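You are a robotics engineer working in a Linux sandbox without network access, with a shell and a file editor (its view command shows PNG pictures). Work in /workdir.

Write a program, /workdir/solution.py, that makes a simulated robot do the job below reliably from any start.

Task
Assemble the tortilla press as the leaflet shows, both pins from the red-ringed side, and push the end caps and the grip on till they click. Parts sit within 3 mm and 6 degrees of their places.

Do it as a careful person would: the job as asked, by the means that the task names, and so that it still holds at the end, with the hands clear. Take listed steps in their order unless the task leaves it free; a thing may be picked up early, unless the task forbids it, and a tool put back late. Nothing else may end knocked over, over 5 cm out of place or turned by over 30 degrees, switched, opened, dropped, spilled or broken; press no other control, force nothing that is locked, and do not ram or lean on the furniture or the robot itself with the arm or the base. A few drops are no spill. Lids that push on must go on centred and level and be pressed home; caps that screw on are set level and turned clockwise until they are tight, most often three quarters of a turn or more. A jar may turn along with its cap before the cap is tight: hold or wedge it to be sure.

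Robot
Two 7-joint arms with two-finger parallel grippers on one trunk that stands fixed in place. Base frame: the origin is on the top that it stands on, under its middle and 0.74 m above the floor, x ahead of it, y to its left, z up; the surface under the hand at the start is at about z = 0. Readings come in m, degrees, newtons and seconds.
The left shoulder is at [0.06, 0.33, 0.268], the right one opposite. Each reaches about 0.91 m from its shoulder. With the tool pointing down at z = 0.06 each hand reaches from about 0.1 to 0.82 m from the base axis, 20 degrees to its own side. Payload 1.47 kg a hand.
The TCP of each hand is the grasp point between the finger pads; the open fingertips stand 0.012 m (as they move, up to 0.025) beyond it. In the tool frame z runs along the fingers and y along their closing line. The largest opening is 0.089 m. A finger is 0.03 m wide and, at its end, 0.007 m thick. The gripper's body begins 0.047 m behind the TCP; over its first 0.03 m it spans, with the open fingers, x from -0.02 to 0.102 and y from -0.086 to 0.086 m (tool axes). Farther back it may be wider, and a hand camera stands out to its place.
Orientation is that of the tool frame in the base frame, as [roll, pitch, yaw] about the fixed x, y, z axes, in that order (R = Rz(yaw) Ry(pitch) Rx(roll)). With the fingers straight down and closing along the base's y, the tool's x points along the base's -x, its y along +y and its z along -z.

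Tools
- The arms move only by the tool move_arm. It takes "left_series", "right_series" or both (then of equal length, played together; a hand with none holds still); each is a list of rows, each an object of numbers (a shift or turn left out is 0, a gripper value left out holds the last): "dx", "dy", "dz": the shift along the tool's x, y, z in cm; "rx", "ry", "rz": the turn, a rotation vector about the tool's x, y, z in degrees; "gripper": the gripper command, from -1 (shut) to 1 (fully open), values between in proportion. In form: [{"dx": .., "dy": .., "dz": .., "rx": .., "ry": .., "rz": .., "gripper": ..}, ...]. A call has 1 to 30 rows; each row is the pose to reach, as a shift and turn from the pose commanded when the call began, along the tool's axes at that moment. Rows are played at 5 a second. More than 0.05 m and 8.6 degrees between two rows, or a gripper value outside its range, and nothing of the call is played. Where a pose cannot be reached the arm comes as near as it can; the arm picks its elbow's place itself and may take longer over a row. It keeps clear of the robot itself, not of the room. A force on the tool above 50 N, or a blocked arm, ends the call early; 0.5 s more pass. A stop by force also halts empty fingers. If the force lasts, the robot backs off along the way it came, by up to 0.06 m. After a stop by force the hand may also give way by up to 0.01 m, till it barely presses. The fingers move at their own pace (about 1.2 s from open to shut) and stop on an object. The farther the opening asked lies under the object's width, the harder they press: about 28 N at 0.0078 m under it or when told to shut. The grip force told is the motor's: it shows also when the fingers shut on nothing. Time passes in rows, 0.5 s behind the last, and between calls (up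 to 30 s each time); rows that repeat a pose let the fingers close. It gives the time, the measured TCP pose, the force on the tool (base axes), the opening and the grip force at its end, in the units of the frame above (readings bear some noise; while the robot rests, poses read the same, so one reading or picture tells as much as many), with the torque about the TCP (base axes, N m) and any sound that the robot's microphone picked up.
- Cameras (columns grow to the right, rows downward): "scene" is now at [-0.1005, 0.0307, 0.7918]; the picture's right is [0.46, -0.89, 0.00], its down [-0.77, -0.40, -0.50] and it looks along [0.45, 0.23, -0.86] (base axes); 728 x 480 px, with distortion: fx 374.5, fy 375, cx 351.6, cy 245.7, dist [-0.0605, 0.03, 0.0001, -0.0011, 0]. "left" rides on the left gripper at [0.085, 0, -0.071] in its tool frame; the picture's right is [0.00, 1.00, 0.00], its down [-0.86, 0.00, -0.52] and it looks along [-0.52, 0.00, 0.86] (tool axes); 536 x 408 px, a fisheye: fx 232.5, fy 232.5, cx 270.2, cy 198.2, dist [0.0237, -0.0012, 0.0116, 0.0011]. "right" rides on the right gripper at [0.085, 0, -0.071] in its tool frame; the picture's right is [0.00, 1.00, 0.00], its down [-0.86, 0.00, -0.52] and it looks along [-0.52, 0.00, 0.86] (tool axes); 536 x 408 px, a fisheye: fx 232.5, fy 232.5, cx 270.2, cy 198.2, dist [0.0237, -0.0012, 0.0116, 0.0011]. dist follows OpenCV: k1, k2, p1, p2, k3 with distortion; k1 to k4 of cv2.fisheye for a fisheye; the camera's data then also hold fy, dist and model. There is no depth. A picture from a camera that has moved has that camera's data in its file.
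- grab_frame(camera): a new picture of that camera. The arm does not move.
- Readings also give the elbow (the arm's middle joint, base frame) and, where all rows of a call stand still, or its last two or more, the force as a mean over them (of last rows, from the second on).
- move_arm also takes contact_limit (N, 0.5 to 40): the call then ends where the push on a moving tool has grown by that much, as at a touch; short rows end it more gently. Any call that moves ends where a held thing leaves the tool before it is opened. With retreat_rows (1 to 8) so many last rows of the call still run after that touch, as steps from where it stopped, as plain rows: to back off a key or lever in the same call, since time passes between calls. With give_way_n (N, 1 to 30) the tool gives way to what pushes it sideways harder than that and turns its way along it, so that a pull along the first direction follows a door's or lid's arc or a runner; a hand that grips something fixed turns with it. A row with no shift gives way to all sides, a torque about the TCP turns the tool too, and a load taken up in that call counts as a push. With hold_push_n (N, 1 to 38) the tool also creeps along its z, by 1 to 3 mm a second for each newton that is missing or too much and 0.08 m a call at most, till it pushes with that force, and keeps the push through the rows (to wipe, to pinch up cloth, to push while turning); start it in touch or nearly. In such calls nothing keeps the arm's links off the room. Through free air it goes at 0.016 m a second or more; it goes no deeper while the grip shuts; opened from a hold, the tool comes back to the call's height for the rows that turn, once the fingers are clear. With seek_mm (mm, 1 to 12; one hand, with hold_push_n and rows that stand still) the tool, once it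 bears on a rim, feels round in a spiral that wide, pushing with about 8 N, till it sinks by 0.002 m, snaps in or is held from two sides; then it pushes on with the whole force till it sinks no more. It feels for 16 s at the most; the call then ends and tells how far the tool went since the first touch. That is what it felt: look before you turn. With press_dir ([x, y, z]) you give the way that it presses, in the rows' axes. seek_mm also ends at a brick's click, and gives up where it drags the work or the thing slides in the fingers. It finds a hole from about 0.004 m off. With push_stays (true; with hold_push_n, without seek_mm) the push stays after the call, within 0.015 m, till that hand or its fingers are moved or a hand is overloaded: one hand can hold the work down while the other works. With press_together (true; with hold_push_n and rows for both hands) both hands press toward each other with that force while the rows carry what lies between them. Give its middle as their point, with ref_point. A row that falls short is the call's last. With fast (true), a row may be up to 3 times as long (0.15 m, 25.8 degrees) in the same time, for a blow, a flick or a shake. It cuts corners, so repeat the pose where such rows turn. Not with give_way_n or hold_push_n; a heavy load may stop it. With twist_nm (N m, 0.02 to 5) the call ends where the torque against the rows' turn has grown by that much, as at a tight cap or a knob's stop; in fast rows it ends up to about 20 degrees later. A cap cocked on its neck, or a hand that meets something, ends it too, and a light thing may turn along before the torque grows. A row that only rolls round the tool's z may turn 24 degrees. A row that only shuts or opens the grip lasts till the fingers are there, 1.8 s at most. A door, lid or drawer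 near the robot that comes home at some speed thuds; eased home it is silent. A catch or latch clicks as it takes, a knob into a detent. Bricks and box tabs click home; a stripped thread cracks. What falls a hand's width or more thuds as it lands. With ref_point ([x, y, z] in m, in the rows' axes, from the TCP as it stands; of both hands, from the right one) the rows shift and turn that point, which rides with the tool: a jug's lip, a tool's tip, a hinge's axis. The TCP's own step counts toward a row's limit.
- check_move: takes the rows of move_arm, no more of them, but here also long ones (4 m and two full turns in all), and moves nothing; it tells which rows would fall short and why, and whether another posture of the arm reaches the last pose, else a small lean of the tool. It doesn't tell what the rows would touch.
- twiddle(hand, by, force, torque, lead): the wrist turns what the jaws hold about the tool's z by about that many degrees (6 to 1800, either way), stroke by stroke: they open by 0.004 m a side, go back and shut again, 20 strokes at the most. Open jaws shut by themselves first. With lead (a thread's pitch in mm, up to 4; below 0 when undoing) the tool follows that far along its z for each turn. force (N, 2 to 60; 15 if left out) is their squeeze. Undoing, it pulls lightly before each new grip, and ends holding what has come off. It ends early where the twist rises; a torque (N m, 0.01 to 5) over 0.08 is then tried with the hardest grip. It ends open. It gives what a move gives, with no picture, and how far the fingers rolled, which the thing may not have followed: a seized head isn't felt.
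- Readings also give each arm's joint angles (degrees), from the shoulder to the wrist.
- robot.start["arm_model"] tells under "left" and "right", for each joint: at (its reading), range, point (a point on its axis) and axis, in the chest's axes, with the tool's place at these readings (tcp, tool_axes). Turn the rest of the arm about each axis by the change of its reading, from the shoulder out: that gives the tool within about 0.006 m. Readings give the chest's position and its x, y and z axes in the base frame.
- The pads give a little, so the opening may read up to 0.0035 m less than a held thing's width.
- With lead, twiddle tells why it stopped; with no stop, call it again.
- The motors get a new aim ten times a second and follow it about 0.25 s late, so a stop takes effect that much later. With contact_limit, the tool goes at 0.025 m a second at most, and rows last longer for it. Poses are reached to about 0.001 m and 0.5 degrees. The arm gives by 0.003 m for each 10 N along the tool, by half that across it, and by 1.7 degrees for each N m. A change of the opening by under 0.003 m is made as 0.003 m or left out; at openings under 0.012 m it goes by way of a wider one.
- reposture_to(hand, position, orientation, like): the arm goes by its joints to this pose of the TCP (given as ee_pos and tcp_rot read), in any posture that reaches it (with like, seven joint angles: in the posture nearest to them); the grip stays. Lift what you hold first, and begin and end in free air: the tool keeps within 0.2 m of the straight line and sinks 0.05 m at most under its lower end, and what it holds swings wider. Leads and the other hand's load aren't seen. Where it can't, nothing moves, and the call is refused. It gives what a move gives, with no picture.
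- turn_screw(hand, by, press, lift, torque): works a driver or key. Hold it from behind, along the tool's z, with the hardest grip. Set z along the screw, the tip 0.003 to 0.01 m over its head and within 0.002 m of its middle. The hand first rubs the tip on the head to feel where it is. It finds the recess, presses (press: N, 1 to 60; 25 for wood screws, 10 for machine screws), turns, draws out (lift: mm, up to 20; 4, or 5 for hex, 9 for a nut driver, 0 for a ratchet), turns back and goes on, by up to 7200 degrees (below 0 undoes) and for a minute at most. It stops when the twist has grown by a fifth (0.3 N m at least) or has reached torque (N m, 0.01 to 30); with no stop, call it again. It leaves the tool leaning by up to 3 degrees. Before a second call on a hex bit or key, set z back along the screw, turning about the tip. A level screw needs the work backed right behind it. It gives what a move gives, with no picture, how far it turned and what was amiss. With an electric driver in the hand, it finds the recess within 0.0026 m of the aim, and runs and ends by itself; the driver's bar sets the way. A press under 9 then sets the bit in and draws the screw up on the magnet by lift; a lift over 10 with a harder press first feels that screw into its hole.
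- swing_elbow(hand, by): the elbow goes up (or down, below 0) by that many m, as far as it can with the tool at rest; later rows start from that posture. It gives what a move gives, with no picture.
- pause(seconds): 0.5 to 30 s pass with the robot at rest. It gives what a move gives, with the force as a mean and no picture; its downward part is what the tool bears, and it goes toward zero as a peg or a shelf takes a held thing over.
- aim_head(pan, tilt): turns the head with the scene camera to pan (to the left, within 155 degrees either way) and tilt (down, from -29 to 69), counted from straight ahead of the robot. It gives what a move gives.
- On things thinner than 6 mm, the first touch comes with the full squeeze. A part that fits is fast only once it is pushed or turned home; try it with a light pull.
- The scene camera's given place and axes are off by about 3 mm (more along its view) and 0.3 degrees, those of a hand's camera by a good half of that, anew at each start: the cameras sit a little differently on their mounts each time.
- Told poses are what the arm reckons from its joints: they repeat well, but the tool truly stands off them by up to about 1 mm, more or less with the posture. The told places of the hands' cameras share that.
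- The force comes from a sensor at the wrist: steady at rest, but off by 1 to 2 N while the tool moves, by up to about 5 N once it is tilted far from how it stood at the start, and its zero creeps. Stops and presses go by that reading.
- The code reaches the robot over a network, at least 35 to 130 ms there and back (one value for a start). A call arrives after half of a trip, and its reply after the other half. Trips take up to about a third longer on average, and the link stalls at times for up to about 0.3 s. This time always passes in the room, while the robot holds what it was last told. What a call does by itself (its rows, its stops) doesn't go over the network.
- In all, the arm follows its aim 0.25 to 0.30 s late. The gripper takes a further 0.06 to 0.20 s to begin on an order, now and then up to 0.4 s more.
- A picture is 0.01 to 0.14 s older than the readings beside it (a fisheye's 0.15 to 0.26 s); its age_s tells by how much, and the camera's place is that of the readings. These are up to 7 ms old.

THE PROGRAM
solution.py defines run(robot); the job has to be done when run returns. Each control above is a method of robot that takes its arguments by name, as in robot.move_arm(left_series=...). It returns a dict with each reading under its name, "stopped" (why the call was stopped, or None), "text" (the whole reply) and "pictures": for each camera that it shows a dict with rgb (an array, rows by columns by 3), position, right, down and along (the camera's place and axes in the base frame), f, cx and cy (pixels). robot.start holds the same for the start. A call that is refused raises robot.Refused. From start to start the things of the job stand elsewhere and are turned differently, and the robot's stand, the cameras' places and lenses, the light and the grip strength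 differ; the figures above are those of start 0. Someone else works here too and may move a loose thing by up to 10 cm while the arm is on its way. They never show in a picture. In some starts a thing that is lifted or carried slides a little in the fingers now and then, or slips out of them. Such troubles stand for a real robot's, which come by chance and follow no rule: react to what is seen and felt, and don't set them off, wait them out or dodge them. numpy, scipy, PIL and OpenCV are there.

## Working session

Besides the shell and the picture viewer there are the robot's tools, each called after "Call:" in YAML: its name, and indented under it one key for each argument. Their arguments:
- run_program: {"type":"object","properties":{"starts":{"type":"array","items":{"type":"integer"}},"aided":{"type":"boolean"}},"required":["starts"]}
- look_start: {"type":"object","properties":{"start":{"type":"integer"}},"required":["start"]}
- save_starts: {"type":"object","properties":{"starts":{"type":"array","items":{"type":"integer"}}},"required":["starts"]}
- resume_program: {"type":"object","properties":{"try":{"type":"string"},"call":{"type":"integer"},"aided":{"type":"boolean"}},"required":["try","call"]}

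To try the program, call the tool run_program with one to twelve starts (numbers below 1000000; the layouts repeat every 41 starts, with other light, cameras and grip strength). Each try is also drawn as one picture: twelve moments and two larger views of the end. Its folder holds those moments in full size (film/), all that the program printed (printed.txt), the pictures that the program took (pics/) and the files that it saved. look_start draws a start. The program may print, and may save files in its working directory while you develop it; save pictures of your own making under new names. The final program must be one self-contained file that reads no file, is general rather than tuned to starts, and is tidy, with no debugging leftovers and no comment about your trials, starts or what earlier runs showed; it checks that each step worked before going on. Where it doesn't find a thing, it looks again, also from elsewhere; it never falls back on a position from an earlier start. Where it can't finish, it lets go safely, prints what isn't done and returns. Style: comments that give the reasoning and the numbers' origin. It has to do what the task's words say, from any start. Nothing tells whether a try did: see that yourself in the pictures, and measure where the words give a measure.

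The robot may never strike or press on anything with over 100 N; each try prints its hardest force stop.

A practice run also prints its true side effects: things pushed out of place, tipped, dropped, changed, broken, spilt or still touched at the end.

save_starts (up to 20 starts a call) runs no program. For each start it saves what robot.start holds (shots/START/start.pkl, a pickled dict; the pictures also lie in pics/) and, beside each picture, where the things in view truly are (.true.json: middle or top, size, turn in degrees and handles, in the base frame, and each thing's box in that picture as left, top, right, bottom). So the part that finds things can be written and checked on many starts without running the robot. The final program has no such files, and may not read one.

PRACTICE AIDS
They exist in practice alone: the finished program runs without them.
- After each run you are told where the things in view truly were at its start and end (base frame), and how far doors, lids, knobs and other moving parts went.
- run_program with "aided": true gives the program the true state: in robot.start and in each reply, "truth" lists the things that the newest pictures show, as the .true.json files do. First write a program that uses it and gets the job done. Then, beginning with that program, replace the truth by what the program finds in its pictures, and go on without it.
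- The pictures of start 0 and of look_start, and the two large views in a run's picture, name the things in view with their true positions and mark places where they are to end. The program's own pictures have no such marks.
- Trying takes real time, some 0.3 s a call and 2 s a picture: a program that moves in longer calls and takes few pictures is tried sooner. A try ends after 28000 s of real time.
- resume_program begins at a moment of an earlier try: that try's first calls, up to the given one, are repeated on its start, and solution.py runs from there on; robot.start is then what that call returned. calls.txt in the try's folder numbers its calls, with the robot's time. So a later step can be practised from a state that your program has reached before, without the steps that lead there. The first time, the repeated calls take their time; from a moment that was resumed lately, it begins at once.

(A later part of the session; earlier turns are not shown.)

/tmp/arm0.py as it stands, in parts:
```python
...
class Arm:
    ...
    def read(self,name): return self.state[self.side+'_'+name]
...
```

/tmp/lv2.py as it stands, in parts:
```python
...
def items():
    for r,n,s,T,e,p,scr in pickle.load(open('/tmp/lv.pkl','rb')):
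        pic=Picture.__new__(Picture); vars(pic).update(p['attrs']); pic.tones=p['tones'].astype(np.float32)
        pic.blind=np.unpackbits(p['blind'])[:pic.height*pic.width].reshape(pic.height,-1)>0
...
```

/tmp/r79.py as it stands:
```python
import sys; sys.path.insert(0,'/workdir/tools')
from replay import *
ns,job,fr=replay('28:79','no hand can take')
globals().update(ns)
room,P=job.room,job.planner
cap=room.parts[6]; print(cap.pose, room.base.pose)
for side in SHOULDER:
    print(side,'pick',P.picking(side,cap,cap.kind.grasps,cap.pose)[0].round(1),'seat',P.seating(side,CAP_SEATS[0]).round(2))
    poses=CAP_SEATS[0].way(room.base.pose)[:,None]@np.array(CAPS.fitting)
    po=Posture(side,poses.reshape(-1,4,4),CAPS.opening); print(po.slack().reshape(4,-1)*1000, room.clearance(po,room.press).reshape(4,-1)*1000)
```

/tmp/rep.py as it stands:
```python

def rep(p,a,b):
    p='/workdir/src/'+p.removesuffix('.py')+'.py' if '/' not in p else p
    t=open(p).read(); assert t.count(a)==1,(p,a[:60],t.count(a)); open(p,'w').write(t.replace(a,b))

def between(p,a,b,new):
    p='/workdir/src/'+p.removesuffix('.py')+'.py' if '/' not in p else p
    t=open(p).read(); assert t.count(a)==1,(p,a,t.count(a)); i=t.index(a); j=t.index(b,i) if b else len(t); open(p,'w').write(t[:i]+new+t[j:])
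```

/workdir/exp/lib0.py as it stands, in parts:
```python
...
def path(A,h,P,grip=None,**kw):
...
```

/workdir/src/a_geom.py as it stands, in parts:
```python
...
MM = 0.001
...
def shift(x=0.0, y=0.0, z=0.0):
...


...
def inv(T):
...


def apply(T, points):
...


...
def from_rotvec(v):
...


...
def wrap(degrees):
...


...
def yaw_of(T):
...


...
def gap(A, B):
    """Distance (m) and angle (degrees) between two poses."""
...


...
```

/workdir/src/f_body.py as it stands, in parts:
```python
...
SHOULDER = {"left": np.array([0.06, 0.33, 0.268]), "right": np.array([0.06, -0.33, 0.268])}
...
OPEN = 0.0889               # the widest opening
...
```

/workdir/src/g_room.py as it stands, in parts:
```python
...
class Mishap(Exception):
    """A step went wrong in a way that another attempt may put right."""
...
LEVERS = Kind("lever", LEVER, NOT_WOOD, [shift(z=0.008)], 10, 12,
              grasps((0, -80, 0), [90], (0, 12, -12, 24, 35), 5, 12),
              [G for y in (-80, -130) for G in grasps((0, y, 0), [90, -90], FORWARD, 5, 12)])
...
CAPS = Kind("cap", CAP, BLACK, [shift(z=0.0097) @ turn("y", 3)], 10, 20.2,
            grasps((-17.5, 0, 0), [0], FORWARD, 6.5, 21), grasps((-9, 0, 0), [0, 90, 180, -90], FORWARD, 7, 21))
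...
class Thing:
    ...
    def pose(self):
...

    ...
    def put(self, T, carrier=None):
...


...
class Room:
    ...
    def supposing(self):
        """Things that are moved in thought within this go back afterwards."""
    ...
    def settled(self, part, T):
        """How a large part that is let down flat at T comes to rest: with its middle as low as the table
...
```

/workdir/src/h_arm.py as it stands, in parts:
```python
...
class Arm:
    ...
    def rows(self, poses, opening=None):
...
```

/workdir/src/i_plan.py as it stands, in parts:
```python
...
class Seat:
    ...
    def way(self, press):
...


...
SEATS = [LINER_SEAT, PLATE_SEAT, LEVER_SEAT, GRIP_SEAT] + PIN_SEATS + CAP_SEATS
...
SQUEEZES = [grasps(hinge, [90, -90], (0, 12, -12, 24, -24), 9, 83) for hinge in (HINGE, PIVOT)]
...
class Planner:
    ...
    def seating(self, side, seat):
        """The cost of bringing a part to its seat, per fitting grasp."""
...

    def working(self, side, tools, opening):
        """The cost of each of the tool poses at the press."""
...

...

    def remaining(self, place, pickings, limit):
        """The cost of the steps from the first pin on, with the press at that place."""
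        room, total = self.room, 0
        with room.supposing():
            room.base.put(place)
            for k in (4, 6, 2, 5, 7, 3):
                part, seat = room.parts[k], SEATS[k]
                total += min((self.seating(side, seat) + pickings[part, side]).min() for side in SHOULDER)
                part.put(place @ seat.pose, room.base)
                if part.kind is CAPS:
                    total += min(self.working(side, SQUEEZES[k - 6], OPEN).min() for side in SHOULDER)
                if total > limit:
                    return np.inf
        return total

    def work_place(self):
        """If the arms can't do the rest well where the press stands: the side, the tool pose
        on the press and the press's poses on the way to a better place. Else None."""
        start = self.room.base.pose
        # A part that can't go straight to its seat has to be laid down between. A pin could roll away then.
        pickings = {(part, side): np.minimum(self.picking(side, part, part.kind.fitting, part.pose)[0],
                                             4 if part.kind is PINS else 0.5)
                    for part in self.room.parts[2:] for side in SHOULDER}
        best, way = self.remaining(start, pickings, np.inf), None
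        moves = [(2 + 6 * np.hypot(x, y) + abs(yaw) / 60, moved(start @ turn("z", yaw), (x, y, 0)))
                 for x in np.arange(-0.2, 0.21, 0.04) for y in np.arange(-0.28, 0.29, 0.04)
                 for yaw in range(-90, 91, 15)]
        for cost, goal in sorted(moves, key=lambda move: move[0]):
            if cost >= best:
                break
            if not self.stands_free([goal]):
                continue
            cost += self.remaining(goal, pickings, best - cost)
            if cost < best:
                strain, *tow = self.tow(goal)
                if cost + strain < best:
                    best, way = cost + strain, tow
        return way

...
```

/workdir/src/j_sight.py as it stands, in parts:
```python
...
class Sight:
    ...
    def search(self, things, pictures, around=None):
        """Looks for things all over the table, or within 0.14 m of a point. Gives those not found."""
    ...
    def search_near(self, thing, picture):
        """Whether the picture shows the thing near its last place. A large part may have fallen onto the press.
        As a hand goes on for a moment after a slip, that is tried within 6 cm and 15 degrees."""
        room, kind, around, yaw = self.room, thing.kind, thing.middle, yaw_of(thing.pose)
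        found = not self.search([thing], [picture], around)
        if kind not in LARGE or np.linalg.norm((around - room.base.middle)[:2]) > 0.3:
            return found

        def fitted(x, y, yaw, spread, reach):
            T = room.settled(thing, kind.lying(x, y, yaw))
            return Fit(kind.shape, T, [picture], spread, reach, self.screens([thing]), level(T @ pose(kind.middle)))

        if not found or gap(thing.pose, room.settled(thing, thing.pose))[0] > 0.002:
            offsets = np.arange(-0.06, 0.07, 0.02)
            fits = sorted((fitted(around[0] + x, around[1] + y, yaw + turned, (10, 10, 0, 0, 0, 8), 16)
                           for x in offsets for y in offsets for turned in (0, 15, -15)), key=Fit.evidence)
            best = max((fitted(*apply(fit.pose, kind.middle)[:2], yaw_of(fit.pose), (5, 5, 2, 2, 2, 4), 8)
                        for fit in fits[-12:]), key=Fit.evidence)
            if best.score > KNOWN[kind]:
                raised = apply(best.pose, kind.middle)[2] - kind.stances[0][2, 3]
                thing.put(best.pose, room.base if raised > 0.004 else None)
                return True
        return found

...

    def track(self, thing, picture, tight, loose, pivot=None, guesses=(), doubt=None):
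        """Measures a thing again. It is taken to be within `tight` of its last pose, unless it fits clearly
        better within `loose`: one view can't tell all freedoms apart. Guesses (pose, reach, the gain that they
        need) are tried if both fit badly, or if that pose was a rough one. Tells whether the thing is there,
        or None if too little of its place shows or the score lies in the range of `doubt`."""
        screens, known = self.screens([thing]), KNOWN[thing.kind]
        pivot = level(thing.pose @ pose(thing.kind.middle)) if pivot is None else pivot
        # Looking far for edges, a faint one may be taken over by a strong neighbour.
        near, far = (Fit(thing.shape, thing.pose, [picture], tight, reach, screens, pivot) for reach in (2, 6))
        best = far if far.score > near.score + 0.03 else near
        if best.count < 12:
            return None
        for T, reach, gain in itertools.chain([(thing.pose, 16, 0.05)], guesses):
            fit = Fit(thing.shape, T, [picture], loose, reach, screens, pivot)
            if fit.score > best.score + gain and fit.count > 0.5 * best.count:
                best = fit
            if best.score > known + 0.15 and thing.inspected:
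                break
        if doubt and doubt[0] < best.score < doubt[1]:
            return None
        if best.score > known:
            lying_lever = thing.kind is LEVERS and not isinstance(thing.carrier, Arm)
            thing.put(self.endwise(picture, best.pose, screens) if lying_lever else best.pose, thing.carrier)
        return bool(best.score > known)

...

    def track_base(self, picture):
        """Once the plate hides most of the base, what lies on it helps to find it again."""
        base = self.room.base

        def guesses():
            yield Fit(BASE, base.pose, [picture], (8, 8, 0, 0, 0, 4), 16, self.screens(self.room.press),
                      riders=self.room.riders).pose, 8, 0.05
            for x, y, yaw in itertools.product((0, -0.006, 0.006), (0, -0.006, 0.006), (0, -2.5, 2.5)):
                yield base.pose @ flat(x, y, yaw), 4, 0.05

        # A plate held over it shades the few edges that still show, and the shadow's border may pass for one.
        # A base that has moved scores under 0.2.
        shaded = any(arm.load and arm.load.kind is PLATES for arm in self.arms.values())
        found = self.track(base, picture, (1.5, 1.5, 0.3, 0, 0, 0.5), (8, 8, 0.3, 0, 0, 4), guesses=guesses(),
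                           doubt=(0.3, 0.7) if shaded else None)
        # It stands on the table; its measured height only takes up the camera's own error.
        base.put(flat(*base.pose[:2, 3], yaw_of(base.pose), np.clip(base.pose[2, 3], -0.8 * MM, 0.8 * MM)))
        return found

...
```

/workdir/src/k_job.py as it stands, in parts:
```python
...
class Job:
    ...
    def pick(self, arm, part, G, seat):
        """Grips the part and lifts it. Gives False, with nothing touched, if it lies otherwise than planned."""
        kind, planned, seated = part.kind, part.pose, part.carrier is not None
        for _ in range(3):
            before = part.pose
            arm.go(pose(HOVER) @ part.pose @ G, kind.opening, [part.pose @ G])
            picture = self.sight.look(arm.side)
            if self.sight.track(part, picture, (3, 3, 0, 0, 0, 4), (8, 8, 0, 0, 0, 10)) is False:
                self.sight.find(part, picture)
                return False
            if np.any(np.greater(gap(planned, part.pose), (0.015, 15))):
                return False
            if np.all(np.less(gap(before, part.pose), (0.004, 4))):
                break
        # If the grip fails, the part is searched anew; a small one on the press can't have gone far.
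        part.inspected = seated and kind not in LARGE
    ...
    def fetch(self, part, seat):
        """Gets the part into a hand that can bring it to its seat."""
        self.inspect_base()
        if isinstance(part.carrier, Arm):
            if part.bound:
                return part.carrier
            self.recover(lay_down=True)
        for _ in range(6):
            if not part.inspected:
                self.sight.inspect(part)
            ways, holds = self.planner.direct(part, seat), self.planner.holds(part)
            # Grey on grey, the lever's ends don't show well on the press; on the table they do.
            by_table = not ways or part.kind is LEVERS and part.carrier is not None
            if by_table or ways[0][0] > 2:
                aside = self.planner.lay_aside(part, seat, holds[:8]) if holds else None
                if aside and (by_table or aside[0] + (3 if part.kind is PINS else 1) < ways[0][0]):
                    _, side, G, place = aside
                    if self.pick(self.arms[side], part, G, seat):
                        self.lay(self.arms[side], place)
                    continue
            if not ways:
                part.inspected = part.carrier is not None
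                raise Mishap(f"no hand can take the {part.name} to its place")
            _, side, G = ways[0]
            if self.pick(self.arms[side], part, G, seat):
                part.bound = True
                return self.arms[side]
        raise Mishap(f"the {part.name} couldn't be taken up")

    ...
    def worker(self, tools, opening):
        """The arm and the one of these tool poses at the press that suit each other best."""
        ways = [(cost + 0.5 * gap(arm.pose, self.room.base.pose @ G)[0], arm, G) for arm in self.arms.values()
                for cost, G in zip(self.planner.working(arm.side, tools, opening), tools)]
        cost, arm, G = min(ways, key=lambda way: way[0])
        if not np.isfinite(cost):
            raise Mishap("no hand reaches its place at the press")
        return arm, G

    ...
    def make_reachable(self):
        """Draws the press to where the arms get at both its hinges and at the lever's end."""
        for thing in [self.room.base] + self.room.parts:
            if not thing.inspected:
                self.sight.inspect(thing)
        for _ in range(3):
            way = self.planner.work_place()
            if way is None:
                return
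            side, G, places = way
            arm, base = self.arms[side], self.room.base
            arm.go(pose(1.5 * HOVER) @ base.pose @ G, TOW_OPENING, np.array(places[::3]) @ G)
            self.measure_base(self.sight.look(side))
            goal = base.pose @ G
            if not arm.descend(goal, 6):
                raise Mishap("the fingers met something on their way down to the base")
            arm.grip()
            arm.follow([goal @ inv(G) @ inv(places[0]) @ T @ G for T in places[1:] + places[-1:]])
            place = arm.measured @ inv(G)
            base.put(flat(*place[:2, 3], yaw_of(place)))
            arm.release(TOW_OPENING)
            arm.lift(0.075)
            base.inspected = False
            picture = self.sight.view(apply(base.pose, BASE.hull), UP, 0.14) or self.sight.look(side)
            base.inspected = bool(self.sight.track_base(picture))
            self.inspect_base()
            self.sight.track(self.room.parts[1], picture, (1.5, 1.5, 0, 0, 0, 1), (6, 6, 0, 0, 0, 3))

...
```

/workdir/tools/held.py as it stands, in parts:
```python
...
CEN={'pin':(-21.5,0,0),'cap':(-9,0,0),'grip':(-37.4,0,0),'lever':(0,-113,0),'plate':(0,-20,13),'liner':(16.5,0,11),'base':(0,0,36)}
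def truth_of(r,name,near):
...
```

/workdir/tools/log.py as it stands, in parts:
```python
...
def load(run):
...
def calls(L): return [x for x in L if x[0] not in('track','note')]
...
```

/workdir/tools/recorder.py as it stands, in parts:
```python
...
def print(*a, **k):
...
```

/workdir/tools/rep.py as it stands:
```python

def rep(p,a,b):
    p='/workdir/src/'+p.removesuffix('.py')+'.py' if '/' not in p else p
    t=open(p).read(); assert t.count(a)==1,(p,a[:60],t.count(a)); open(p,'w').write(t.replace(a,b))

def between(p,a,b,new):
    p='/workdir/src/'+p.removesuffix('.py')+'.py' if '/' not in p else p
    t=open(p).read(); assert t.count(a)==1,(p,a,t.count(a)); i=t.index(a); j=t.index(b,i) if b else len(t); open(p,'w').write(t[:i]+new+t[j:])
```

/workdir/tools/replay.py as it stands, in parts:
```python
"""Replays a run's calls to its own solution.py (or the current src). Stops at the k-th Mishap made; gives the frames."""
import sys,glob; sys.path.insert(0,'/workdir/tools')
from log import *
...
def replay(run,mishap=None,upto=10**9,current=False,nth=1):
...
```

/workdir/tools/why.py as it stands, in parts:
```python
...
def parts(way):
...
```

View /tmp/show.png

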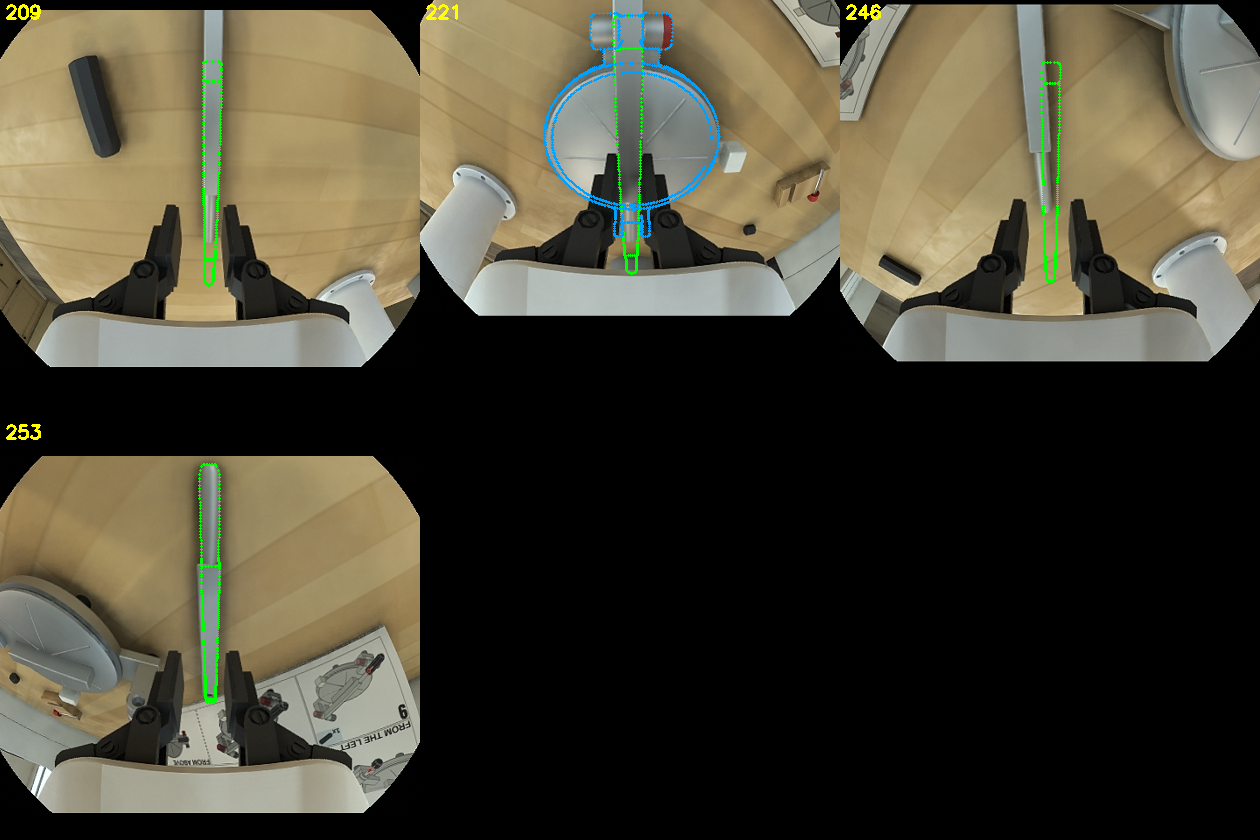

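```bash
cd /workdir && export OMP_NUM_THREADS=1 OPENBLAS_NUM_THREADS=1 && sed -i 's/globals().update(ns)/ns.pop("print"); globals().update(ns)/' /tmp/r79.py && cat >> /tmp/r79.py <<'E'
ns,job,fr=replay('28:79',None,upto=70)
E
sed -i '$d' /tmp/r79.py; python3 /tmp/r79.py; sed -n 36,80p runs/028_start79/trace.txt | cut -c1-140; sed -n 1,116p src/f_body.py
```

```text
stopped at call 115 no hand can take the cap to its place
[[-0.399  0.917 -0.021  0.287]
 [-0.915 -0.4   -0.048 -0.152]
 [-0.052  0.     0.999  0.01 ]
 [ 0.     0.     0.     1.   ]] [[-0.034  0.999  0.     0.34 ]
 [-0.999 -0.034  0.     0.248]
 [ 0.     0.     1.     0.001]
 [ 0.     0.     0.     1.   ]]
left pick [0.  0.1 0.3 inf 0.  0.1 0.3 inf 0.  0.1 0.3 1.3 0.  0.1 0.3 0.7 0.  0.1 0.3 0.7] seat [inf inf inf inf]
[[-19.087  -8.282  12.343  36.882]
 [-51.458 -38.79  -11.251  21.599]
 [-48.922 -29.538   2.632  37.68 ]
 [-22.271  -5.076  21.132  49.601]] [[40.467 39.533 38.628 30.016]
 [28.692 22.179 15.935  1.161]
 [17.879 19.65  18.648 15.328]
 [39.708 38.774 38.732 38.849]]
right pick [0.  inf inf inf 0.  inf inf inf 0.  0.1 0.3 1.3 0.  0.1 0.3 0.7 0.  0.2 0.3 0.7] seat [inf inf inf inf]
[[  43.02    96.618   54.039   -4.744]
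 [  49.274  101.531   27.701 -122.152]
 [  70.689   95.892   19.105 -107.599]
 [  65.358  118.753   42.501   -6.728]] [[-11.525  -7.629   1.642  13.693]
 [-10.528  -0.392  15.935   1.161]
 [ -6.187   7.606  18.648  15.328]
 [ -6.776   0.498  12.753  26.971]]
   #56 track plate True 0.69/0.69/0.69 n=334 d=(-0.9 -0.6 0.0 | 0.0 0.0 0.3)
   seated plate True (-0.9 -0.6 0.0 | 0.0 0.0 0.3)
#56 t=96.6 make_reachable 
#56 t=96.6 inspect lever
   #59 search lever(333.5 596.7 8.0 | 0.0 0.0 -89.5)
#59 t=101.1 inspect grip
   #61 search grip(258.0 658.4 11.0 | 0.0 0.0 -26.9)
   hole 0.67254865
#64 t=108.0 inspect pin
   swing {'hand': 'right', 'by': 0.028003539060166165} [37.1, -39.1, 18.0, 164.7, 13.8, 54.0, -51.4]
   #70 search pin(400.1 -161.8 19.5 | 0.0 0.0 -53.4)
#70 t=118.0 inspect pin
   #72 search pin(446.9 -125.9 19.5 | 0.0 0.0 -54.2)
#72 t=120.7 inspect cap
   #74 search cap(294.2 -136.6 9.7 | 0.0 3.0 66.2)
   hole -0.04713261
   swing {'hand': 'right', 'by': 0.029300501759682566} [13.3, -19.7, 28.6, 164.7, 16.5, 33.5, 146.7]
   hole 0.73818123
#83 t=137.0 inspect cap
   #87 search cap(114.1 58.2 9.7 | 0.0 3.0 104.3)
   swing {'hand': 'right', 'by': 0.044860425428981825} [14.5, 13.3, 61.8, 129.9, -16.6, 45.0, -40.8]
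   swing {'hand': 'right', 'by': 0.029829874343865297} [45.7, 18.3, 29.2, 124.9, -13.7, 39.9, -65.8]
   hole -0.006252289
   hole 0.744706
   seated plate True (-0.9 -0.6 0.0 | 0.0 0.0 0.3)
#98 t=160.1 pick pin right lean 0 at (400.1 -161.8 19.5 | 0.0 0.0 -53.4)
   #101 track pin True 0.91/0.90/0.90 n=61 d=(-0.9 -1.1 0.0 | 0.0 0.0 0.5)
   #102 t=174.6 r lim=6 F=[0.1, -0.6, 0.1] w=0.0336 
#105 t=178.3 present right
   #108 track pin held True 0.73/0.82/0.96 n=48 d=(1.0 -0.1 1.3 | 0.0 0.9 0.3)
   #108 track base True 0.87/0.87/0.87 n=133 d=(-0.9 -1.4 0.0 | 0.0 0.0 0.1)
   #109 t=186.2 r lim=5 F=[-0.2, -0.5, -0.1] w=0.0196 
   #110 track pin held True 0.85/0.86/0.87 n=48 d=(0.1 0.0 -0.1 | 0.0 0.1 0.0)
   #110 track base True 0.90/0.89/0.89 n=131 d=(0.6 0.0 0.1 | 0.0 0.0 -0.0)
   #111 t=187.9 r lim=5 F=[0.0, -0.4, -0.3] w=0.0196 
   #112 t=192.3 r lim=5 F=[-1.1, -2.1, 0.7] w=0.0196 
   short by -0.2
   #115 track base True 0.76/0.76/0.76 n=257 d=(-0.8 0.1 0.3 | 0.0 0.0 0.1)
   #115 track pin True 0.91/0.91/0.91 n=32 d=(-0.6 -0.0 0.0 | 0.0 0.0 -0.1)
   seated pin True (-0.6 -0.0 0.0 | 0.0 0.0 -0.1)
   seated pin True (-0.6 -0.0 0.0 | 0.0 0.0 -0.1)
Mishap: no hand can take the cap to its place
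#115 t=195.0 recover 
   seated pin True (-0.6 -0.0 0.0 | 0.0 0.0 -0.1)
#117 t=198.9 inspect cap


# ----------------------------------------------------------------------------
# The robot's own body (lengths from its arm_model; girths from its pictures, rounded up)
# ----------------------------------------------------------------------------

SHOULDER = {"left": np.array([0.06, 0.33, 0.268]), "right": np.array([0.06, -0.33, 0.268])}
OTHER = {"left": "right", "right": "left"}
OPEN = 0.0889               # the widest opening
UPPER_ARM, FOREARM = 0.2977, 0.3512
FOREARM_KINK = np.radians(12.75)    # between the forearm's tube and the line from elbow to wrist
COLUMN = Shape([lathe("z", (0, 0, 0), [(0, 66), (20, 66)], "white", 12),
                lathe("z", (0, 0, 0), [(20, 50), (190, 50)], "white", 12),
                lathe("z", (0, 0, 0), [(190, 60), (230, 72), (330, 72)], "white", 12)], (), 50)
# The head's pole leans back from a round foot and passes through a flat bracket.
POLE = Shape([lathe("z", (0, 0, 0), [(0, 54), (50, 50), (60, 36), (90, 30)], "black", 12),
              box((-110, 67), (-26, 26), (90, 107), "black"),
              Solid([ring("z", (x, 0, 0), z, 30, 12) for x, z in ((-10, 90), (-150, 700))], "black")], (), 50)

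# A hand's camera in its tool frame, and the outline of the wide open fingers as it sees them (mm).
CAMERA = pose((0.085, 0, -0.0703), turn("y", -31.164)[:3, :3] @ turn("z", 90)[:3, :3])
FINGER_EDGES = Shape([], [edge for s in (1, -1) for ends in (
    [(-15, 44.75, -20), (-15, 44.8, 9)], [(-12, 44.7, 11.5), (11, 44.7, 11.5)], [(15, 47, 11.23), (15, 50.2, 11.23)],
    [(15, 52.2, 3), (15, 52.2, 10)], [(15, 53.3, -19), (15, 52.6, -3)])
    for edge in mark(np.multiply(ends, (1, s, 1)) - CAMERA[:3, 3] / MM, (1, 0, -1))], 1.0)


def fingertip(opening):
    """How far the fingertips stand beyond the TCP: they swing on links of 55 mm."""
    return np.sqrt(0.055 ** 2 - (opening / 2 - 0.009) ** 2) - 0.030


def upright(p, yaw, lean=0.0):
    """A tool pose with the fingers down and the camera towards yaw; leaning lowers the camera."""
    return pose(p) @ turn("z", yaw) @ turn("y", lean) @ turn("x", 180)


def hand_balls(opening):
    """Balls (x, y, z, radius) that fill the hand, in the tool frame. The fingers' come first."""
    h, t = opening / 2 / MM, fingertip(opening) / MM
    half = [(x, h + 4, t - back, 4.5) for x in (-11, 0, 11) for back in (4, 13, 24)]
    half += [(x, h + 9, t - 23, 8) for x in (-6, 6)]
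    half += [(x, h + 11, t - 44, 15) for x in (-7, 7)]
    half += [(0, 0.75 * h + 22, 0.75 * t - 55, 22), (0, h / 2 + 35, t / 2 - 66, 27), (0, 15, -84, 42), (0, 12, -115, 45)]
    balls = [(x, s * y, z, r) for x, y, z, r in half for s in (1, -1)]
    balls += [(82, 0, -72, 28), (62, 0, -105, 28), (45, 0, -135, 28), (0, 0, -155, 50), (0, 0, -200, 50),
              (0, 0, -247, 52)]
    return np.array(balls) * MM


def hand_outline(opening):
    """Convex pieces (points in the tool frame) of what a hand's camera sees of its own hand."""
    h, t = opening / 2 / MM, fingertip(opening) / MM
    pad = [(x, h + y, t - back) for x in (-15, 15) for y in (0, 8) for back in (0, 36)]
    back = [(x, h + y, t - back) for x in (-12, 12) for y in (4, 15) for back in (17, 40)]
    knuckle = [(x, h + y, t - back) for x in (-16, 16) for y, back in ((4, 36), (8, 31), (20, 33), (4, 50))]
    link = knuckle + [(x, y, -62) for x in (-16, 16) for y in (h / 2 + 4, 44 + h / 2)]
    pieces = [np.array(piece) * (1, s, 1) for piece in (pad, back, link) for s in (1, -1)]
    pieces += [np.array([(x, y, z) for x, z in ((20, -47), (60, -90)) for y in (k, k + 20)])
               for k in range(-60, 60, 20)]
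    return [piece * MM for piece in pieces]


FINGER_BALLS, HAND_BALLS = 26, len(hand_balls(OPEN))
ARM_BALLS = HAND_BALLS + 10


class Posture:
    """An arm at one or more tool poses. Unless its place is given, the elbow stands as high as it can."""

    def __init__(self, side, poses, opening=OPEN, elbow=None):
        self.poses = np.reshape(poses, (-1, 4, 4))
        self.shoulder, self.opening = SHOULDER[side], opening
        x, z, tcp = self.poses[:, :3, 0], self.poses[:, :3, 2], self.poses[:, :3, 3]
        # The wrist's middle lies 247 mm behind the TCP and 76 mm aside, towards the elbow.
        top = tcp - 0.247 * z
        out = unit(across((top - self.shoulder) * (1, 1, 0), z))
        for _ in range(3):
            self.wrist = top - 0.076 * out
            line = unit(self.wrist - self.shoulder)
            span = dot(self.wrist - self.shoulder, line)
            cos = np.clip((UPPER_ARM ** 2 + span ** 2 - FOREARM ** 2) / (2 * UPPER_ARM * span), -1, 1)
            self.elbow = self.shoulder + UPPER_ARM * (cos * line + np.sqrt(1 - cos ** 2) * unit(across(UP, line)))
            if elbow is not None:
                self.elbow = np.tile(elbow, (len(z), 1))
            self.tube = unit(self.wrist - self.elbow)
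            outer = unit(across(self.elbow - self.shoulder, self.tube))
            self.tube = np.cos(FOREARM_KINK) * self.tube - np.sin(FOREARM_KINK) * outer
            bent = across(self.tube, z)
            out = unit(bent) * np.where(dot(bent, out) < 0, -1, 1)
        self.span = span[:, 0]
        self.bend = np.degrees(np.arctan2(dot(self.tube, out), dot(self.tube, z)))[:, 0]
        self.roll = np.degrees(np.arctan2(dot(np.cross(x, out), z), dot(x, out)))[:, 0]

    def slack(self):
        """How far (m) each pose is inside the reach. The arm stretches to 0.649 m and folds to 0.132 m
        from shoulder to wrist, and a wrist that is nearly straight would spin round."""
        return np.minimum(np.minimum(0.640 - self.span, self.span - 0.150), (self.bend - 10) * 0.004)

    def balls(self):
        """Middles (poses x balls x 3) and radii, from the fingers to the upper arm."""
        hand = hand_balls(self.opening)
        middles = hand[:, :3] @ self.poses[:, :3, :3].transpose(0, 2, 1) + self.poses[:, None, :3, 3]
        links = [self.wrist - back * self.tube for back in (0, 0.07, 0.14, 0.21, 0.28)]
        links += [self.shoulder + share * (self.elbow - self.shoulder) for share in (1, 0.75, 0.5, 0.25, 0)]
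        radii = [0.06, 0.06, 0.055, 0.055, 0.065, 0.09, 0.07, 0.07, 0.085, 0.10]
        return np.concatenate([middles, np.stack(links, 1)], 1), np.r_[hand[:, 3], radii]


def apart(balls, others):
    """The narrowest gap between two arms, for each pose of the one and each of the other."""
    (middles, radii), (other_middles, other_radii) = balls, others
    middles, radii = middles[:, FINGER_BALLS - 4:], radii[FINGER_BALLS - 4:]
    other_middles, other_radii = other_middles[:, FINGER_BALLS - 4:], other_radii[FINGER_BALLS - 4:]
    away = np.linalg.norm(middles[:, None, :, None] - other_middles[None, :, None, :], axis=-1)
    return (away - radii[:, None] - other_radii).min((2, 3))
```

```bash
cd /workdir && export OMP_NUM_THREADS=1 OPENBLAS_NUM_THREADS=1 && python3 - <<'E'
exec(open('/workdir/tools/rep.py').read())
rep('j_sight','''        if not found or gap(thing.pose, room.settled(thing, thing.pose))[0] > 0.002:
''','''        if not found or gap(thing.pose, room.settled(thing, thing.pose))[0] > 0.002:
            if self.track_base(picture) is False:
                self.search([room.base], [picture], room.base.middle)
''')
rep('j_sight','''    def track(self, thing, picture, tight, loose, pivot=None, guesses=(), doubt=None):''','''    def track(self, thing, picture, tight, loose, pivot=None, guesses=(), sure=0, doubt=None):''')
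rep('j_sight','''need) are tried if both fit badly, or if that pose was a rough one. Tells''','''need) are tried while the score is poor or under `sure`, or if that pose was a rough one. Tells''')
rep('j_sight','''            if best.score > known + 0.15 and thing.inspected:''','''            if best.score > max(known + 0.15, sure) and thing.inspected:''')
rep('j_sight','''    def track_base(self, picture):''','''    def track_lying(self, part, picture):
        """On the table a lever scores over 0.85; moved along itself, it still gets 0.6 by its long edges."""
        slides = range(-120, 121, 15) if part.kind is LEVERS and part.carrier is None else ()
        guesses = ((part.pose @ shift(0, by * MM), 16, 0.05) for by in slides)
        return self.track(part, picture, (3, 3, 0, 0, 0, 4), (8, 8, 0, 0, 0, 10), guesses=guesses, sure=0.85)

    def track_base(self, picture):''')
rep('k_job','''self.sight.track(part, picture, (3, 3, 0, 0, 0, 4), (8, 8, 0, 0, 0, 10)) is False''','''self.sight.track_lying(part, picture) is False''')
between('i_plan','    def remaining(','    def work_place(','''    def remaining(self, place, pickings, limit):
        """The cost of the steps to come with the press at that place, or 4 mm off it: it shifts a little as it
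        is worked on. Infinite if that is over the limit."""
        room, worst = self.room, 0
        for x, y in ((4, 0), (-4, 0), (0, 4), (0, -4)):
            with room.supposing():
                room.base.put(place @ shift(x * MM, y * MM))
                total = 0
                for k in (4, 6, 2, 5, 7, 3):
                    part, seat = room.parts[k], SEATS[k]
                    if part.carrier is None:
                        total += min((self.seating(side, seat) + pickings[part, side]).min() for side in SHOULDER)
                        part.put(room.base.pose @ seat.pose, room.base)
                    if part.kind is CAPS:
                        total += min(self.working(side, SQUEEZES[k - 6], OPEN).min() for side in SHOULDER)
                    if total > limit:
                        return np.inf
            worst = max(worst, total)
        return worst

''')
rep('k_job','''                part.inspected = part.carrier is not None
                raise Mishap(f"no hand can take the {part.name} to its place")''','''                part.inspected = part.carrier is not None
                self.make_reachable()
                raise Mishap(f"no hand can take the {part.name} to its place")''')
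rep('k_job','''        if not np.isfinite(cost):
            raise Mishap("no hand reaches its place at the press")''','''        if not np.isfinite(cost):
            self.make_reachable()
            raise Mishap("no hand reaches its place at the press")''')
rep('k_job','''        """Draws the press to where the arms get at both its hinges and at the lever's end."""
''','''        """Draws the press to where the arms get at both its hinges and at the lever's end. That can be done
        as long as the lever's pin isn't in the jaws' way."""
        if self.room.parts[5].carrier:
            return
''')
E
cat > /tmp/r74.py <<'E'
import sys; sys.path.insert(0,'/workdir/tools')
from replay import *
ns,job,fr=replay('28:74',None,upto=33,current=True)
ns.pop('print'); globals().update(ns)
for t in (job.room.base,job.room.parts[0]): print(t.name,t.pose[:3,3],t.middle,Rotation.from_matrix(t.pose[:3,:3]).as_euler('xyz',True),t.carrier,t.inspected)
print(list(fr))
E
python3 /tmp/r74.py; python3 tools/log.py 28:74 28 33 | cut -c1-250; cat tools/t3.py | head -50
```

```text
stopped at call 34 end
base [0.292 0.259 0.   ] [0.292 0.259 0.   ] [  0.      0.    -80.705] None True
liner [0.31  0.226 0.   ] [0.306 0.21  0.   ] [   0.    0. -103.] None False
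['replay', 'assemble', 'attempt', 'lay_in', 'fetch', 'inspect', 'find', 'view', 'go', 'travel', 'follow', 'call']
28 l 4 [0.0, 0.0, -4.5, 0.0, 0.0, 0.0] {} -> [0.183, 0.0426, 0.0759] [179.4, 0.2, 3.0] w 0.0263 23.6 F [0.7, -1.3, -5.1] 51.2   
29 l 7 [4.72, -2.54, -8.02, -0.0, 0.0, -29.53] {} -> [0.2292, 0.0714, 0.1554] [-179.9, -0.2, 32.7] w 0.026 24.0 F [0.1, 0.0, -1.0] 53.2   
30 l 6 [7.78, -1.53, 0.0, -0.0, 0.0, -44.3] {} -> [0.2865, 0.1261, 0.1555] [179.8, -0.1, 77.0] w 0.0 7.3 F [0.2, -0.2, 0.0] 55.2 stopped in row 6 (left hand): the held thing left the tool;   
31 l 1 [0.0, 0.0, 0.0, 0.0, 0.0, 0.0, -0.21] {} -> [0.2858, 0.1253, 0.1553] [179.8, -0.1, 77.0] w 0.0347 0.0 F [0.0, -0.2, 0.0] 57.4   
32 l 4 [8.12, 0.01, 1.9, 0.18, -0.13, 17.0, 1.0] {} -> [0.3043, 0.2048, 0.1368] [179.9, 0.1, 60.1] w 0.0885 0.1 F [0.1, 0.0, 0.0] 59.0   
33 grab_frame {'camera': 'left'}
import sys; sys.path.insert(0,'/workdir/tools')
from offline import *
def lean(G): return int(round(np.degrees(np.arccos(-G[2,2]))))
def do(room,pl,part,seat):
    w=pl.direct(part,seat); h=pl.holds(part); txt=''
    if not w or w[0][0]>2.5:
        r=pl.lay_aside(part,seat,h[:6]) if h else None
        if r and (not w or r[0]+1<w[0][0]):
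            txt=f'T{r[1][0]}{lean(r[2])}>'; part.put(r[3]); w=pl.direct(part,seat)
    txt=f'{part.name}:'+txt+(f'{w[0][1][0]}{lean(w[0][2])}({w[0][0]:.1f})' if w else 'FAIL'+('seat' if h else 'pick'))
    part.put(room.base.pose@seat.pose,room.base); return txt
for s in map(int,sys.argv[1:]):
    t=time.time()
    try: room=true_room(s,np.random.default_rng(s))
    except IndexError: print(s,'missing truth'); continue
    if any(p.offset is None for p in room.parts): print(s,'missing truth'); continue
    pl=Planner(room); li,pa,le,gr,p1,p2,c1,c2=room.parts
    out=[do(room,pl,li,LINER_SEAT),do(room,pl,pa,PLATE_SEAT)]
    B=room.base.pose; way=pl.work_place()
    if way:
        room.base.put(way[2][-1]); out.append(f'TOW{way[0][0]} {np.round((room.base.pose-B)[:2,3]*100)} {wrap(yaw_of(room.base.pose)-yaw_of(B)):.0f}')
    for part,seat in((p1,PIN_SEATS[0]),(c1,CAP_SEATS[0]),(le,LEVER_SEAT),(p2,PIN_SEATS[1]),(c2,CAP_SEATS[1]),(gr,GRIP_SEAT)): out.append(do(room,pl,part,seat))
    out.append('sq %.1f %.1f'%tuple(min(pl.working(side,q,OPEN).min() for side in SHOULDER) for q in SQUEEZES))
    print(s,B[:2,3].round(2),' '.join(out),f'{time.time()-t:.0f}s',flush=True)
```

```bash
cd /workdir && export OMP_NUM_THREADS=1 OPENBLAS_NUM_THREADS=1 && cat >> /tmp/r74.py <<'E'
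C=calls(load('28:74'))
ims=[list(C[n][2]['pictures'].values())[-1]['rgb'] for n in (33,35)]
cv2.imwrite('/tmp/a.png',np.hstack(ims)[...,::-1])
E
python3 /tmp/r74.py >/dev/null; cat src/e_search.py; cat tools/near.py | head -40; cat tools/test_drop.py
```

```text
# ----------------------------------------------------------------------------
# Searching: the pictures are laid onto the table and compared with each thing's footprint
# ----------------------------------------------------------------------------

NOT_WOOD, RED, BLACK = range(3)


class Plan:
    """What the pictures show of a level plane, seen from above. `frame` is its middle."""

    def __init__(self, pictures, frame, half, cell=3 * MM, screens=()):
        self.frame, self.cell = frame, cell
        x, y = np.meshgrid(*(np.arange(-int(h / cell), int(h / cell) + 1) * cell for h in half))
        self.points = apply(frame, np.stack([x, y, 0 * x], -1))
        total, weights = np.zeros(x.shape + (3,), np.float32), np.zeros(x.shape, np.float32)
        bodies = [apply(T, solid.corners) for shape, T in screens for solid in shape.solids]
        for picture in pictures:
            pixels = picture.project(self.points)
            # The picture that has the most pixels for a spot decides it almost alone.
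            weight = picture.density(self.points, UP) ** 3 * picture.shows(pixels, picture.covered(bodies))
            total += weight[..., None] * picture.sample(picture.colours, pixels)
            weights += weight
        self.seen, self.density = weights > 0, np.cbrt(weights)
        self.colours = total / np.maximum(weights, 1e-30)[..., None]

    def footprint(self, shape, T, size, tone=None):
        """The cells that a shape at T covers, in a square round the plan's origin."""
        mask = np.zeros((2 * size + 1,) * 2, np.uint8)
        for solid in shape.solids:
            if tone in (None, solid.tone):
                corners = apply(T, solid.corners)[:, :2] / self.cell + size
                cv2.fillConvexPoly(mask, cv2.convexHull(np.round(16 * corners).astype(np.int32)), 1, shift=4)
        return mask

    def matches(self, shape, middle, channel, allowed, count, step):
        """The likeliest places of a shape's middle: where its colour fills its footprint and not the fringe
        around it. Gives (score, x, y, yaws), with the better yaws first."""
        size = int(np.linalg.norm(shape.corners - middle, axis=1).max() / self.cell) + 6
        yaws, scores = np.arange(0, 360, step), []
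        for yaw in yaws:
            inside = self.footprint(shape, turn("z", yaw) @ pose(-middle), size, "red" if channel == RED else None)
            fringe = cv2.dilate(inside, np.ones((9, 9), np.uint8)) - cv2.dilate(inside, np.ones((3, 3), np.uint8))
            kernel = (inside / inside.sum() - fringe / fringe.sum()).astype(np.float32)
            scores.append(cv2.filter2D(self.colours[..., channel], -1, kernel, borderType=cv2.BORDER_CONSTANT))
        scores = np.array(scores)
        best, found = np.where(allowed, scores.max(0), -1), []
        for _ in range(count):
            row, column = np.unravel_index(best.argmax(), best.shape)
            by_yaw = scores[:, row, column]
            peaks = np.flatnonzero((by_yaw >= np.roll(by_yaw, 1)) & (by_yaw >= np.roll(by_yaw, -1)))
            found.append((float(best[row, column]), *self.points[row, column, :2],
                          yaws[peaks[np.argsort(-by_yaw[peaks])]] + yaw_of(self.frame)))
            apart = max(0.02, 0.5 * (shape.high - shape.low)[:2].min())
            best[np.linalg.norm(self.points - self.points[row, column], axis=-1) < apart] = -1
        return found


def best_run(values):
    """The stretch of values with the largest sum."""
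    sums = np.r_[0, np.cumsum(values)]
    end = np.argmax(sums - np.minimum.accumulate(sums))
    return slice(np.argmin(sums[:end + 1]), end)


class Table:
    """The top: the rectangle that holds the most wood and the least of anything else."""

    def __init__(self, pictures):
        plan = Plan(pictures, shift(0.3, 0, 0), (1.2, 1.2), 6 * MM)
        # Things on the table hide much of it, so what isn't wood counts for less.
        votes = np.where(plan.seen, np.where(plan.colours[..., NOT_WOOD] < 0.3, 1.0, -0.25), -0.01)
        middle, most = len(votes) // 2, -np.inf
        for angle in range(90):
            turned = cv2.warpAffine(votes, cv2.getRotationMatrix2D((middle, middle), angle, 1), votes.shape,
                                    borderValue=-1)
            rows = slice(middle - 40, middle + 40)
            for _ in range(3):
                columns = best_run(turned[rows].sum(0))
                rows = best_run(turned[:, columns].sum(1))
            if turned[rows, columns].sum() > most:
                most = turned[rows, columns].sum()
                ends = (np.array([[columns.start, rows.start], [columns.stop, rows.stop]]) - middle - 0.5) * plan.cell
                self.frame = plan.frame @ turn("z", angle) @ shift(*ends.mean(0))
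                self.half = (ends[1] - ends[0]) / 2

    def inside(self, points):
        """How far the points are from the nearest edge (below 0 beyond it)."""
        return np.min(self.half - np.abs(apply(inv(self.frame), points)[..., :2]), -1)

    def face(self, leaflet):
        """Turns the frame's y to the wall, which is behind the leaflet."""
        quarters = round(wrap(yaw_of(leaflet) - yaw_of(self.frame)) / 90)
        self.frame, self.half = self.frame @ turn("z", 90 * quarters), np.roll(self.half, quarters)

    def from_wall(self, points):
        return self.half[1] - apply(inv(self.frame), points)[..., 1]


def find_leaflet(pictures, table):
    """Its lower edge is the only long straight border of the wood inside the table."""
    plan = Plan(pictures, table.frame, table.half, 5 * MM)
    strip, fits = Shape([box((-210, 210), (-25, 25), (0, 1), "white")], (), 500), []
    for score, x, y, yaws in plan.matches(strip, 0 * UP, NOT_WOOD, table.inside(plan.points) > 0.09, 4, 3):
        for yaw in (yaws[0], yaws[0] + 180):
            T = flat(x, y, yaw) @ shift(0, 0.069, 0)
            if T[:2, 1] @ (x, y) > 0:
                fits.append(Fit(LEAFLET, T, pictures, (20, 20, 0, 0, 0, 5), 16))
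                fits[-1].score *= score
    return max(fits, key=lambda fit: fit.score)
import sys,re; sys.path.insert(0,'/workdir/tools')
from held import *
def things(r):
    t=r.get('truth'); return (t.get('things') if isinstance(t,dict) else t) or []
for d in sorted(glob.glob(f'/workdir/runs/{int(sys.argv[1]):03d}_*')):
    C=calls(pickle.load(open(d+'/log.pkl','rb'))); lines=open(d+'/trace.txt').read().splitlines(); n=0; shown=0
    for l in lines:
        m=re.search(r'#(\d+)',l)
        if m: n=int(m.group(1))
        if l.startswith('TEST DROP'): name=l.split()[2]; shown=3; print(d[-8:],name)
        if shown and l.startswith('   near '+name):
            shown-=1
            t=[t for t in things(C[n][2]) if t['name']==NAME[name]]
            v=[float(x) for x in re.findall(r'-?\d+\.\d+',l)]; T=pose(np.array(v[:3])/1000,Rotation.from_euler('xyz',v[3:6],True).as_matrix())
            kind={'liner':LINERS,'plate':PLATES,'lever':LEVERS}[name]; c=apply(T,(kind.shape.low+kind.shape.high)/2)
            print('   ',n,l.split('(')[0].split()[2:],'est',np.round(c*1000),v[3:6],'true',t and (t[0]['centre'],t[0]['tilt'],[x for k,x in t[0].items() if 'turn' in k or 'yaw' in k],t[0]['foot_top_z']))
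            if 'True' in l: shown=0


def _TEST():
    present, dropped = Job.present, []
    def test_present(self, arm, seat):
        part = arm.load
        chance = np.random.default_rng(int(abs(self.link.robot.start["left_ee_pos"][0]) * 1e4) + len(dropped))
        if part.kind in (LINERS, PLATES, LEVERS) and part not in dropped:
            dropped.append(part)
            base = self.room.base.pose
            for _ in range(40):
                reach = {LINERS: 0.12, PLATES: 0.12, LEVERS: 0.09}[part.kind]
                off = flat(*chance.uniform(-reach, reach, 2) * (1, 0.5), chance.uniform(-25, 25))
                T = base @ off @ seat.pose
                T = part.kind.lying(*apply(T, part.kind.middle)[:2], yaw_of(T))
                for z in np.arange(0.03, 0.1, 0.005):
                    place = shift(z=z) @ T
                    pts = apply(place, part.shape.hull)
                    if min(t.shape.distance(apply(inv(t.pose), pts), 0.05).min() for t in self.room.press) > 0.012: break
                if np.isfinite(self.room.strain(arm.side, place @ inv(part.offset), 0.04)) and self.room.distance(pts * (1, 1, 0), self.room.press + [part]).min() > 0.01: break
            arm.go(pose(0.04 * UP) @ place @ inv(part.offset))
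            arm.line(place @ inv(part.offset))
            print("TEST DROP", part.name, _show(inv(base) @ place), "settled", _show(self.room.settled(part, T)))
            arm.release(part.kind.opening + 0.01)
            arm.lift(0.02)
            part.put(part.kind.lying(*(part.middle[:2] + chance.uniform(-0.035, 0.035, 2)), yaw_of(part.pose) + chance.uniform(-8, 8)))
            part.inspected = False
            raise Mishap(f"the {part.name} slipped (test)")
        return present(self, arm, seat)
    Job.present = test_present
    Job.put_cap = Job.click_cap = lambda *a: None
    Job.push_grip = Job.true_up = lambda *a: None
    _trace(Sight, "search_near", lambda self, r, thing, *a: print("   near", thing.name, r, thing.carrier and "on press", _show(thing.pose), "%.2f" % _fits[-1].score))
```

View /tmp/a.png

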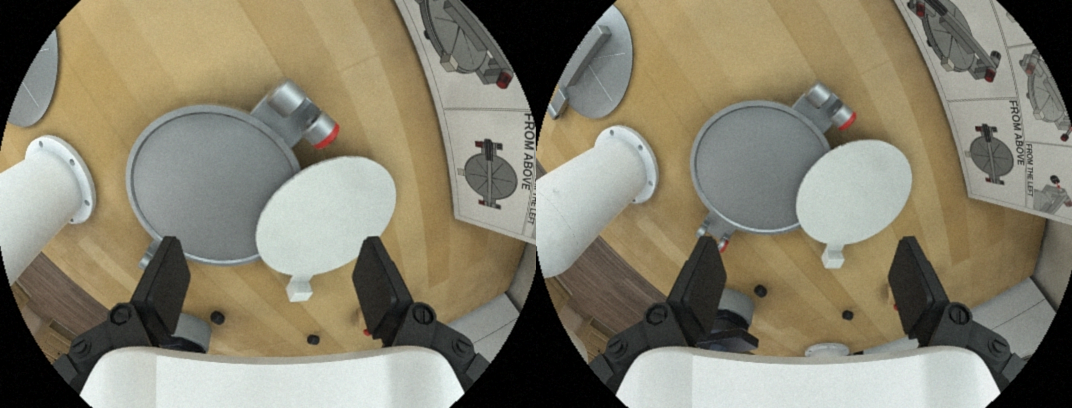

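```bash
cd /workdir && export OMP_NUM_THREADS=1 OPENBLAS_NUM_THREADS=1 && cat > tools/trail.py <<'E'
"""Where slipped parts landed, against the rows of the call in which they slipped."""
import sys,re; sys.path.insert(0,'/workdir/tools')
from held import *
def tool(r,side): return pose(r[side+'_ee_pos'],Rotation.from_euler('xyz',r[side+'_tcp_rot'],True).as_matrix())
for d in sorted(glob.glob('/workdir/runs/02[03-58]_*')+glob.glob('/workdir/runs/027_*')+glob.glob('/workdir/runs/019_*')):
    lines=open(d+'/trace.txt').read().splitlines()
    ev=[(int(re.search(r'#(\d+)',lines[i-1]).group(1)),l.split()[2]) for i,l in enumerate(lines) if l.startswith('Mishap') and 'slipped' in l]
    if not ev: continue
    L=pickle.load(open(d+'/log.pkl','rb')); C=calls(L)
    for n,name in ev:
        while C[n][0]!='move_arm' or 'left the tool' not in str(C[n][2].get('stopped')):
            n+=1
            if n>=len(C): break
        if n>=len(C): continue
        kw=C[n][1]; side='left' if 'left_series' in kw else 'right'
        m=n-1
        while side+'_ee_pos' not in C[m][2]: m-=1
        A=tool(C[m][2],side); rows=[A]+[A@pose(np.array([r['dx'],r['dy'],r['dz']])/100,from_rotvec(np.radians([r['rx'],r['ry'],r['rz']]))) for r in kw[side+'_series']]
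        S=tool(C[n][2],side)
        g=max(k for k in range(n) if C[k][0]=='move_arm' and C[k][1].get(side+'_series',[{}])[0].get('gripper')==-1)
        G=tool(C[g][2],side)
        t0=[x[1] for x in L if x[0]=='track' and x[1]['name']==name and x[1]['n']<=g][-1]['after']
        off=inv(G)@t0; c=np.array(CEN[name])*MM
        tr=None
        for k in range(n+1,min(n+12,len(C))):
            if C[k][0]=='grab_frame':
                tr=truth_of(C[k][2],name,S[:3,3])
                if tr: break
        if not tr: continue
        at=int(np.argmin([gap(T,S)[0]+gap(T,S)[1]/300 for T in rows]))
        ty=[v for k,v in tr.items() if 'turn' in k or 'yaw' in k][0]
        f=lambda T:'%.0f/%.0f'%(np.linalg.norm((apply(T@off,c)-tr['centre'])[:2])*1000,wrap(2*(yaw_of(T@off)-ty))/2)
        print(d[-11:],name,'calls since grip',n-g,'row',at,'of',len(rows)-1,'z %.2f'%S[2,3],'stop',f(S),'back',[f(rows[k]) for k in range(at-1,max(at-7,-1),-1)])
E
python3 tools/trail.py
```

```text
019_start13 plate calls since grip 2 row 3 of 4 z 0.08 stop 1/0 back ['2/1', '2/1', '2/1']
/019_start4 lever calls since grip 4 row 5 of 17 z 0.09 stop 90/82 back ['65/80', '32/77', '14/75', '42/73', '77/70']
020_start19 lever calls since grip 4 row 9 of 16 z 0.09 stop 81/9 back ['37/4', '3/1', '32/-3', '67/-7', '101/-11', '110/-11']
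020_start21 liner calls since grip 2 row 3 of 4 z 0.07 stop 1/-0 back ['1/-0', '1/-0', '1/-0']
020_start21 lever calls since grip 6 row 5 of 15 z 0.09 stop 78/-79 back ['49/-79', '21/-80', '23/-80', '53/-80', '86/-81']
020_start24 lever calls since grip 3 row 8 of 21 z 0.09 stop 80/-1 back ['37/-1', '3/-1', '31/-0', '65/-0', '73/-0', '90/-0']
020_start24 lever calls since grip 3 row 5 of 15 z 0.09 stop 61/-1 back ['39/-1', '10/-0', '19/-0', '47/-0', '75/0']
020_start27 lever calls since grip 3 row 11 of 14 z 0.11 stop 61/0 back ['40/0', '12/0', '18/-0', '48/-1', '78/-1', '109/-1']
/023_start0 lever calls since grip 2 row 3 of 4 z 0.07 stop 1/-0 back ['1/-0', '1/-0', '1/-0']
024_start27 plate calls since grip 2 row 3 of 4 z 0.08 stop 1/0 back ['1/0', '1/0', '1/0']
024_start33 plate calls since grip 2 row 3 of 4 z 0.08 stop 2/1 back ['2/1', '2/1', '2/1']
024_start33 lever calls since grip 3 row 3 of 17 z 0.14 stop 51/0 back ['22/0', '2/0', '27/0']
024_start49 lever calls since grip 4 row 5 of 16 z 0.11 stop 70/1 back ['21/1', '12/0', '45/-0', '78/-1', '77/-1']
025_start52 plate calls since grip 3 row 3 of 4 z 0.13 stop 2/1 back ['2/1', '2/1', '2/1']
025_start62 liner calls since grip 2 row 3 of 4 z 0.07 stop 2/-0 back ['1/-0', '1/-0', '1/-0']
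025_start63 lever calls since grip 4 row 5 of 18 z 0.15 stop 99/4 back ['49/4', '27/4', '27/4', '27/4', '27/4']
027_start65 plate calls since grip 3 row 3 of 4 z 0.13 stop 6/3 back ['5/3', '5/3', '5/3']
027_start68 liner calls since grip 2 row 3 of 4 z 0.08 stop 2/0 back ['1/0', '1/0', '1/0']
028_start74 liner calls since grip 4 row 6 of 6 z 0.16 stop 105/33 back ['92/26', '77/18', '62/11', '47/4', '32/-4', '21/-11']
```

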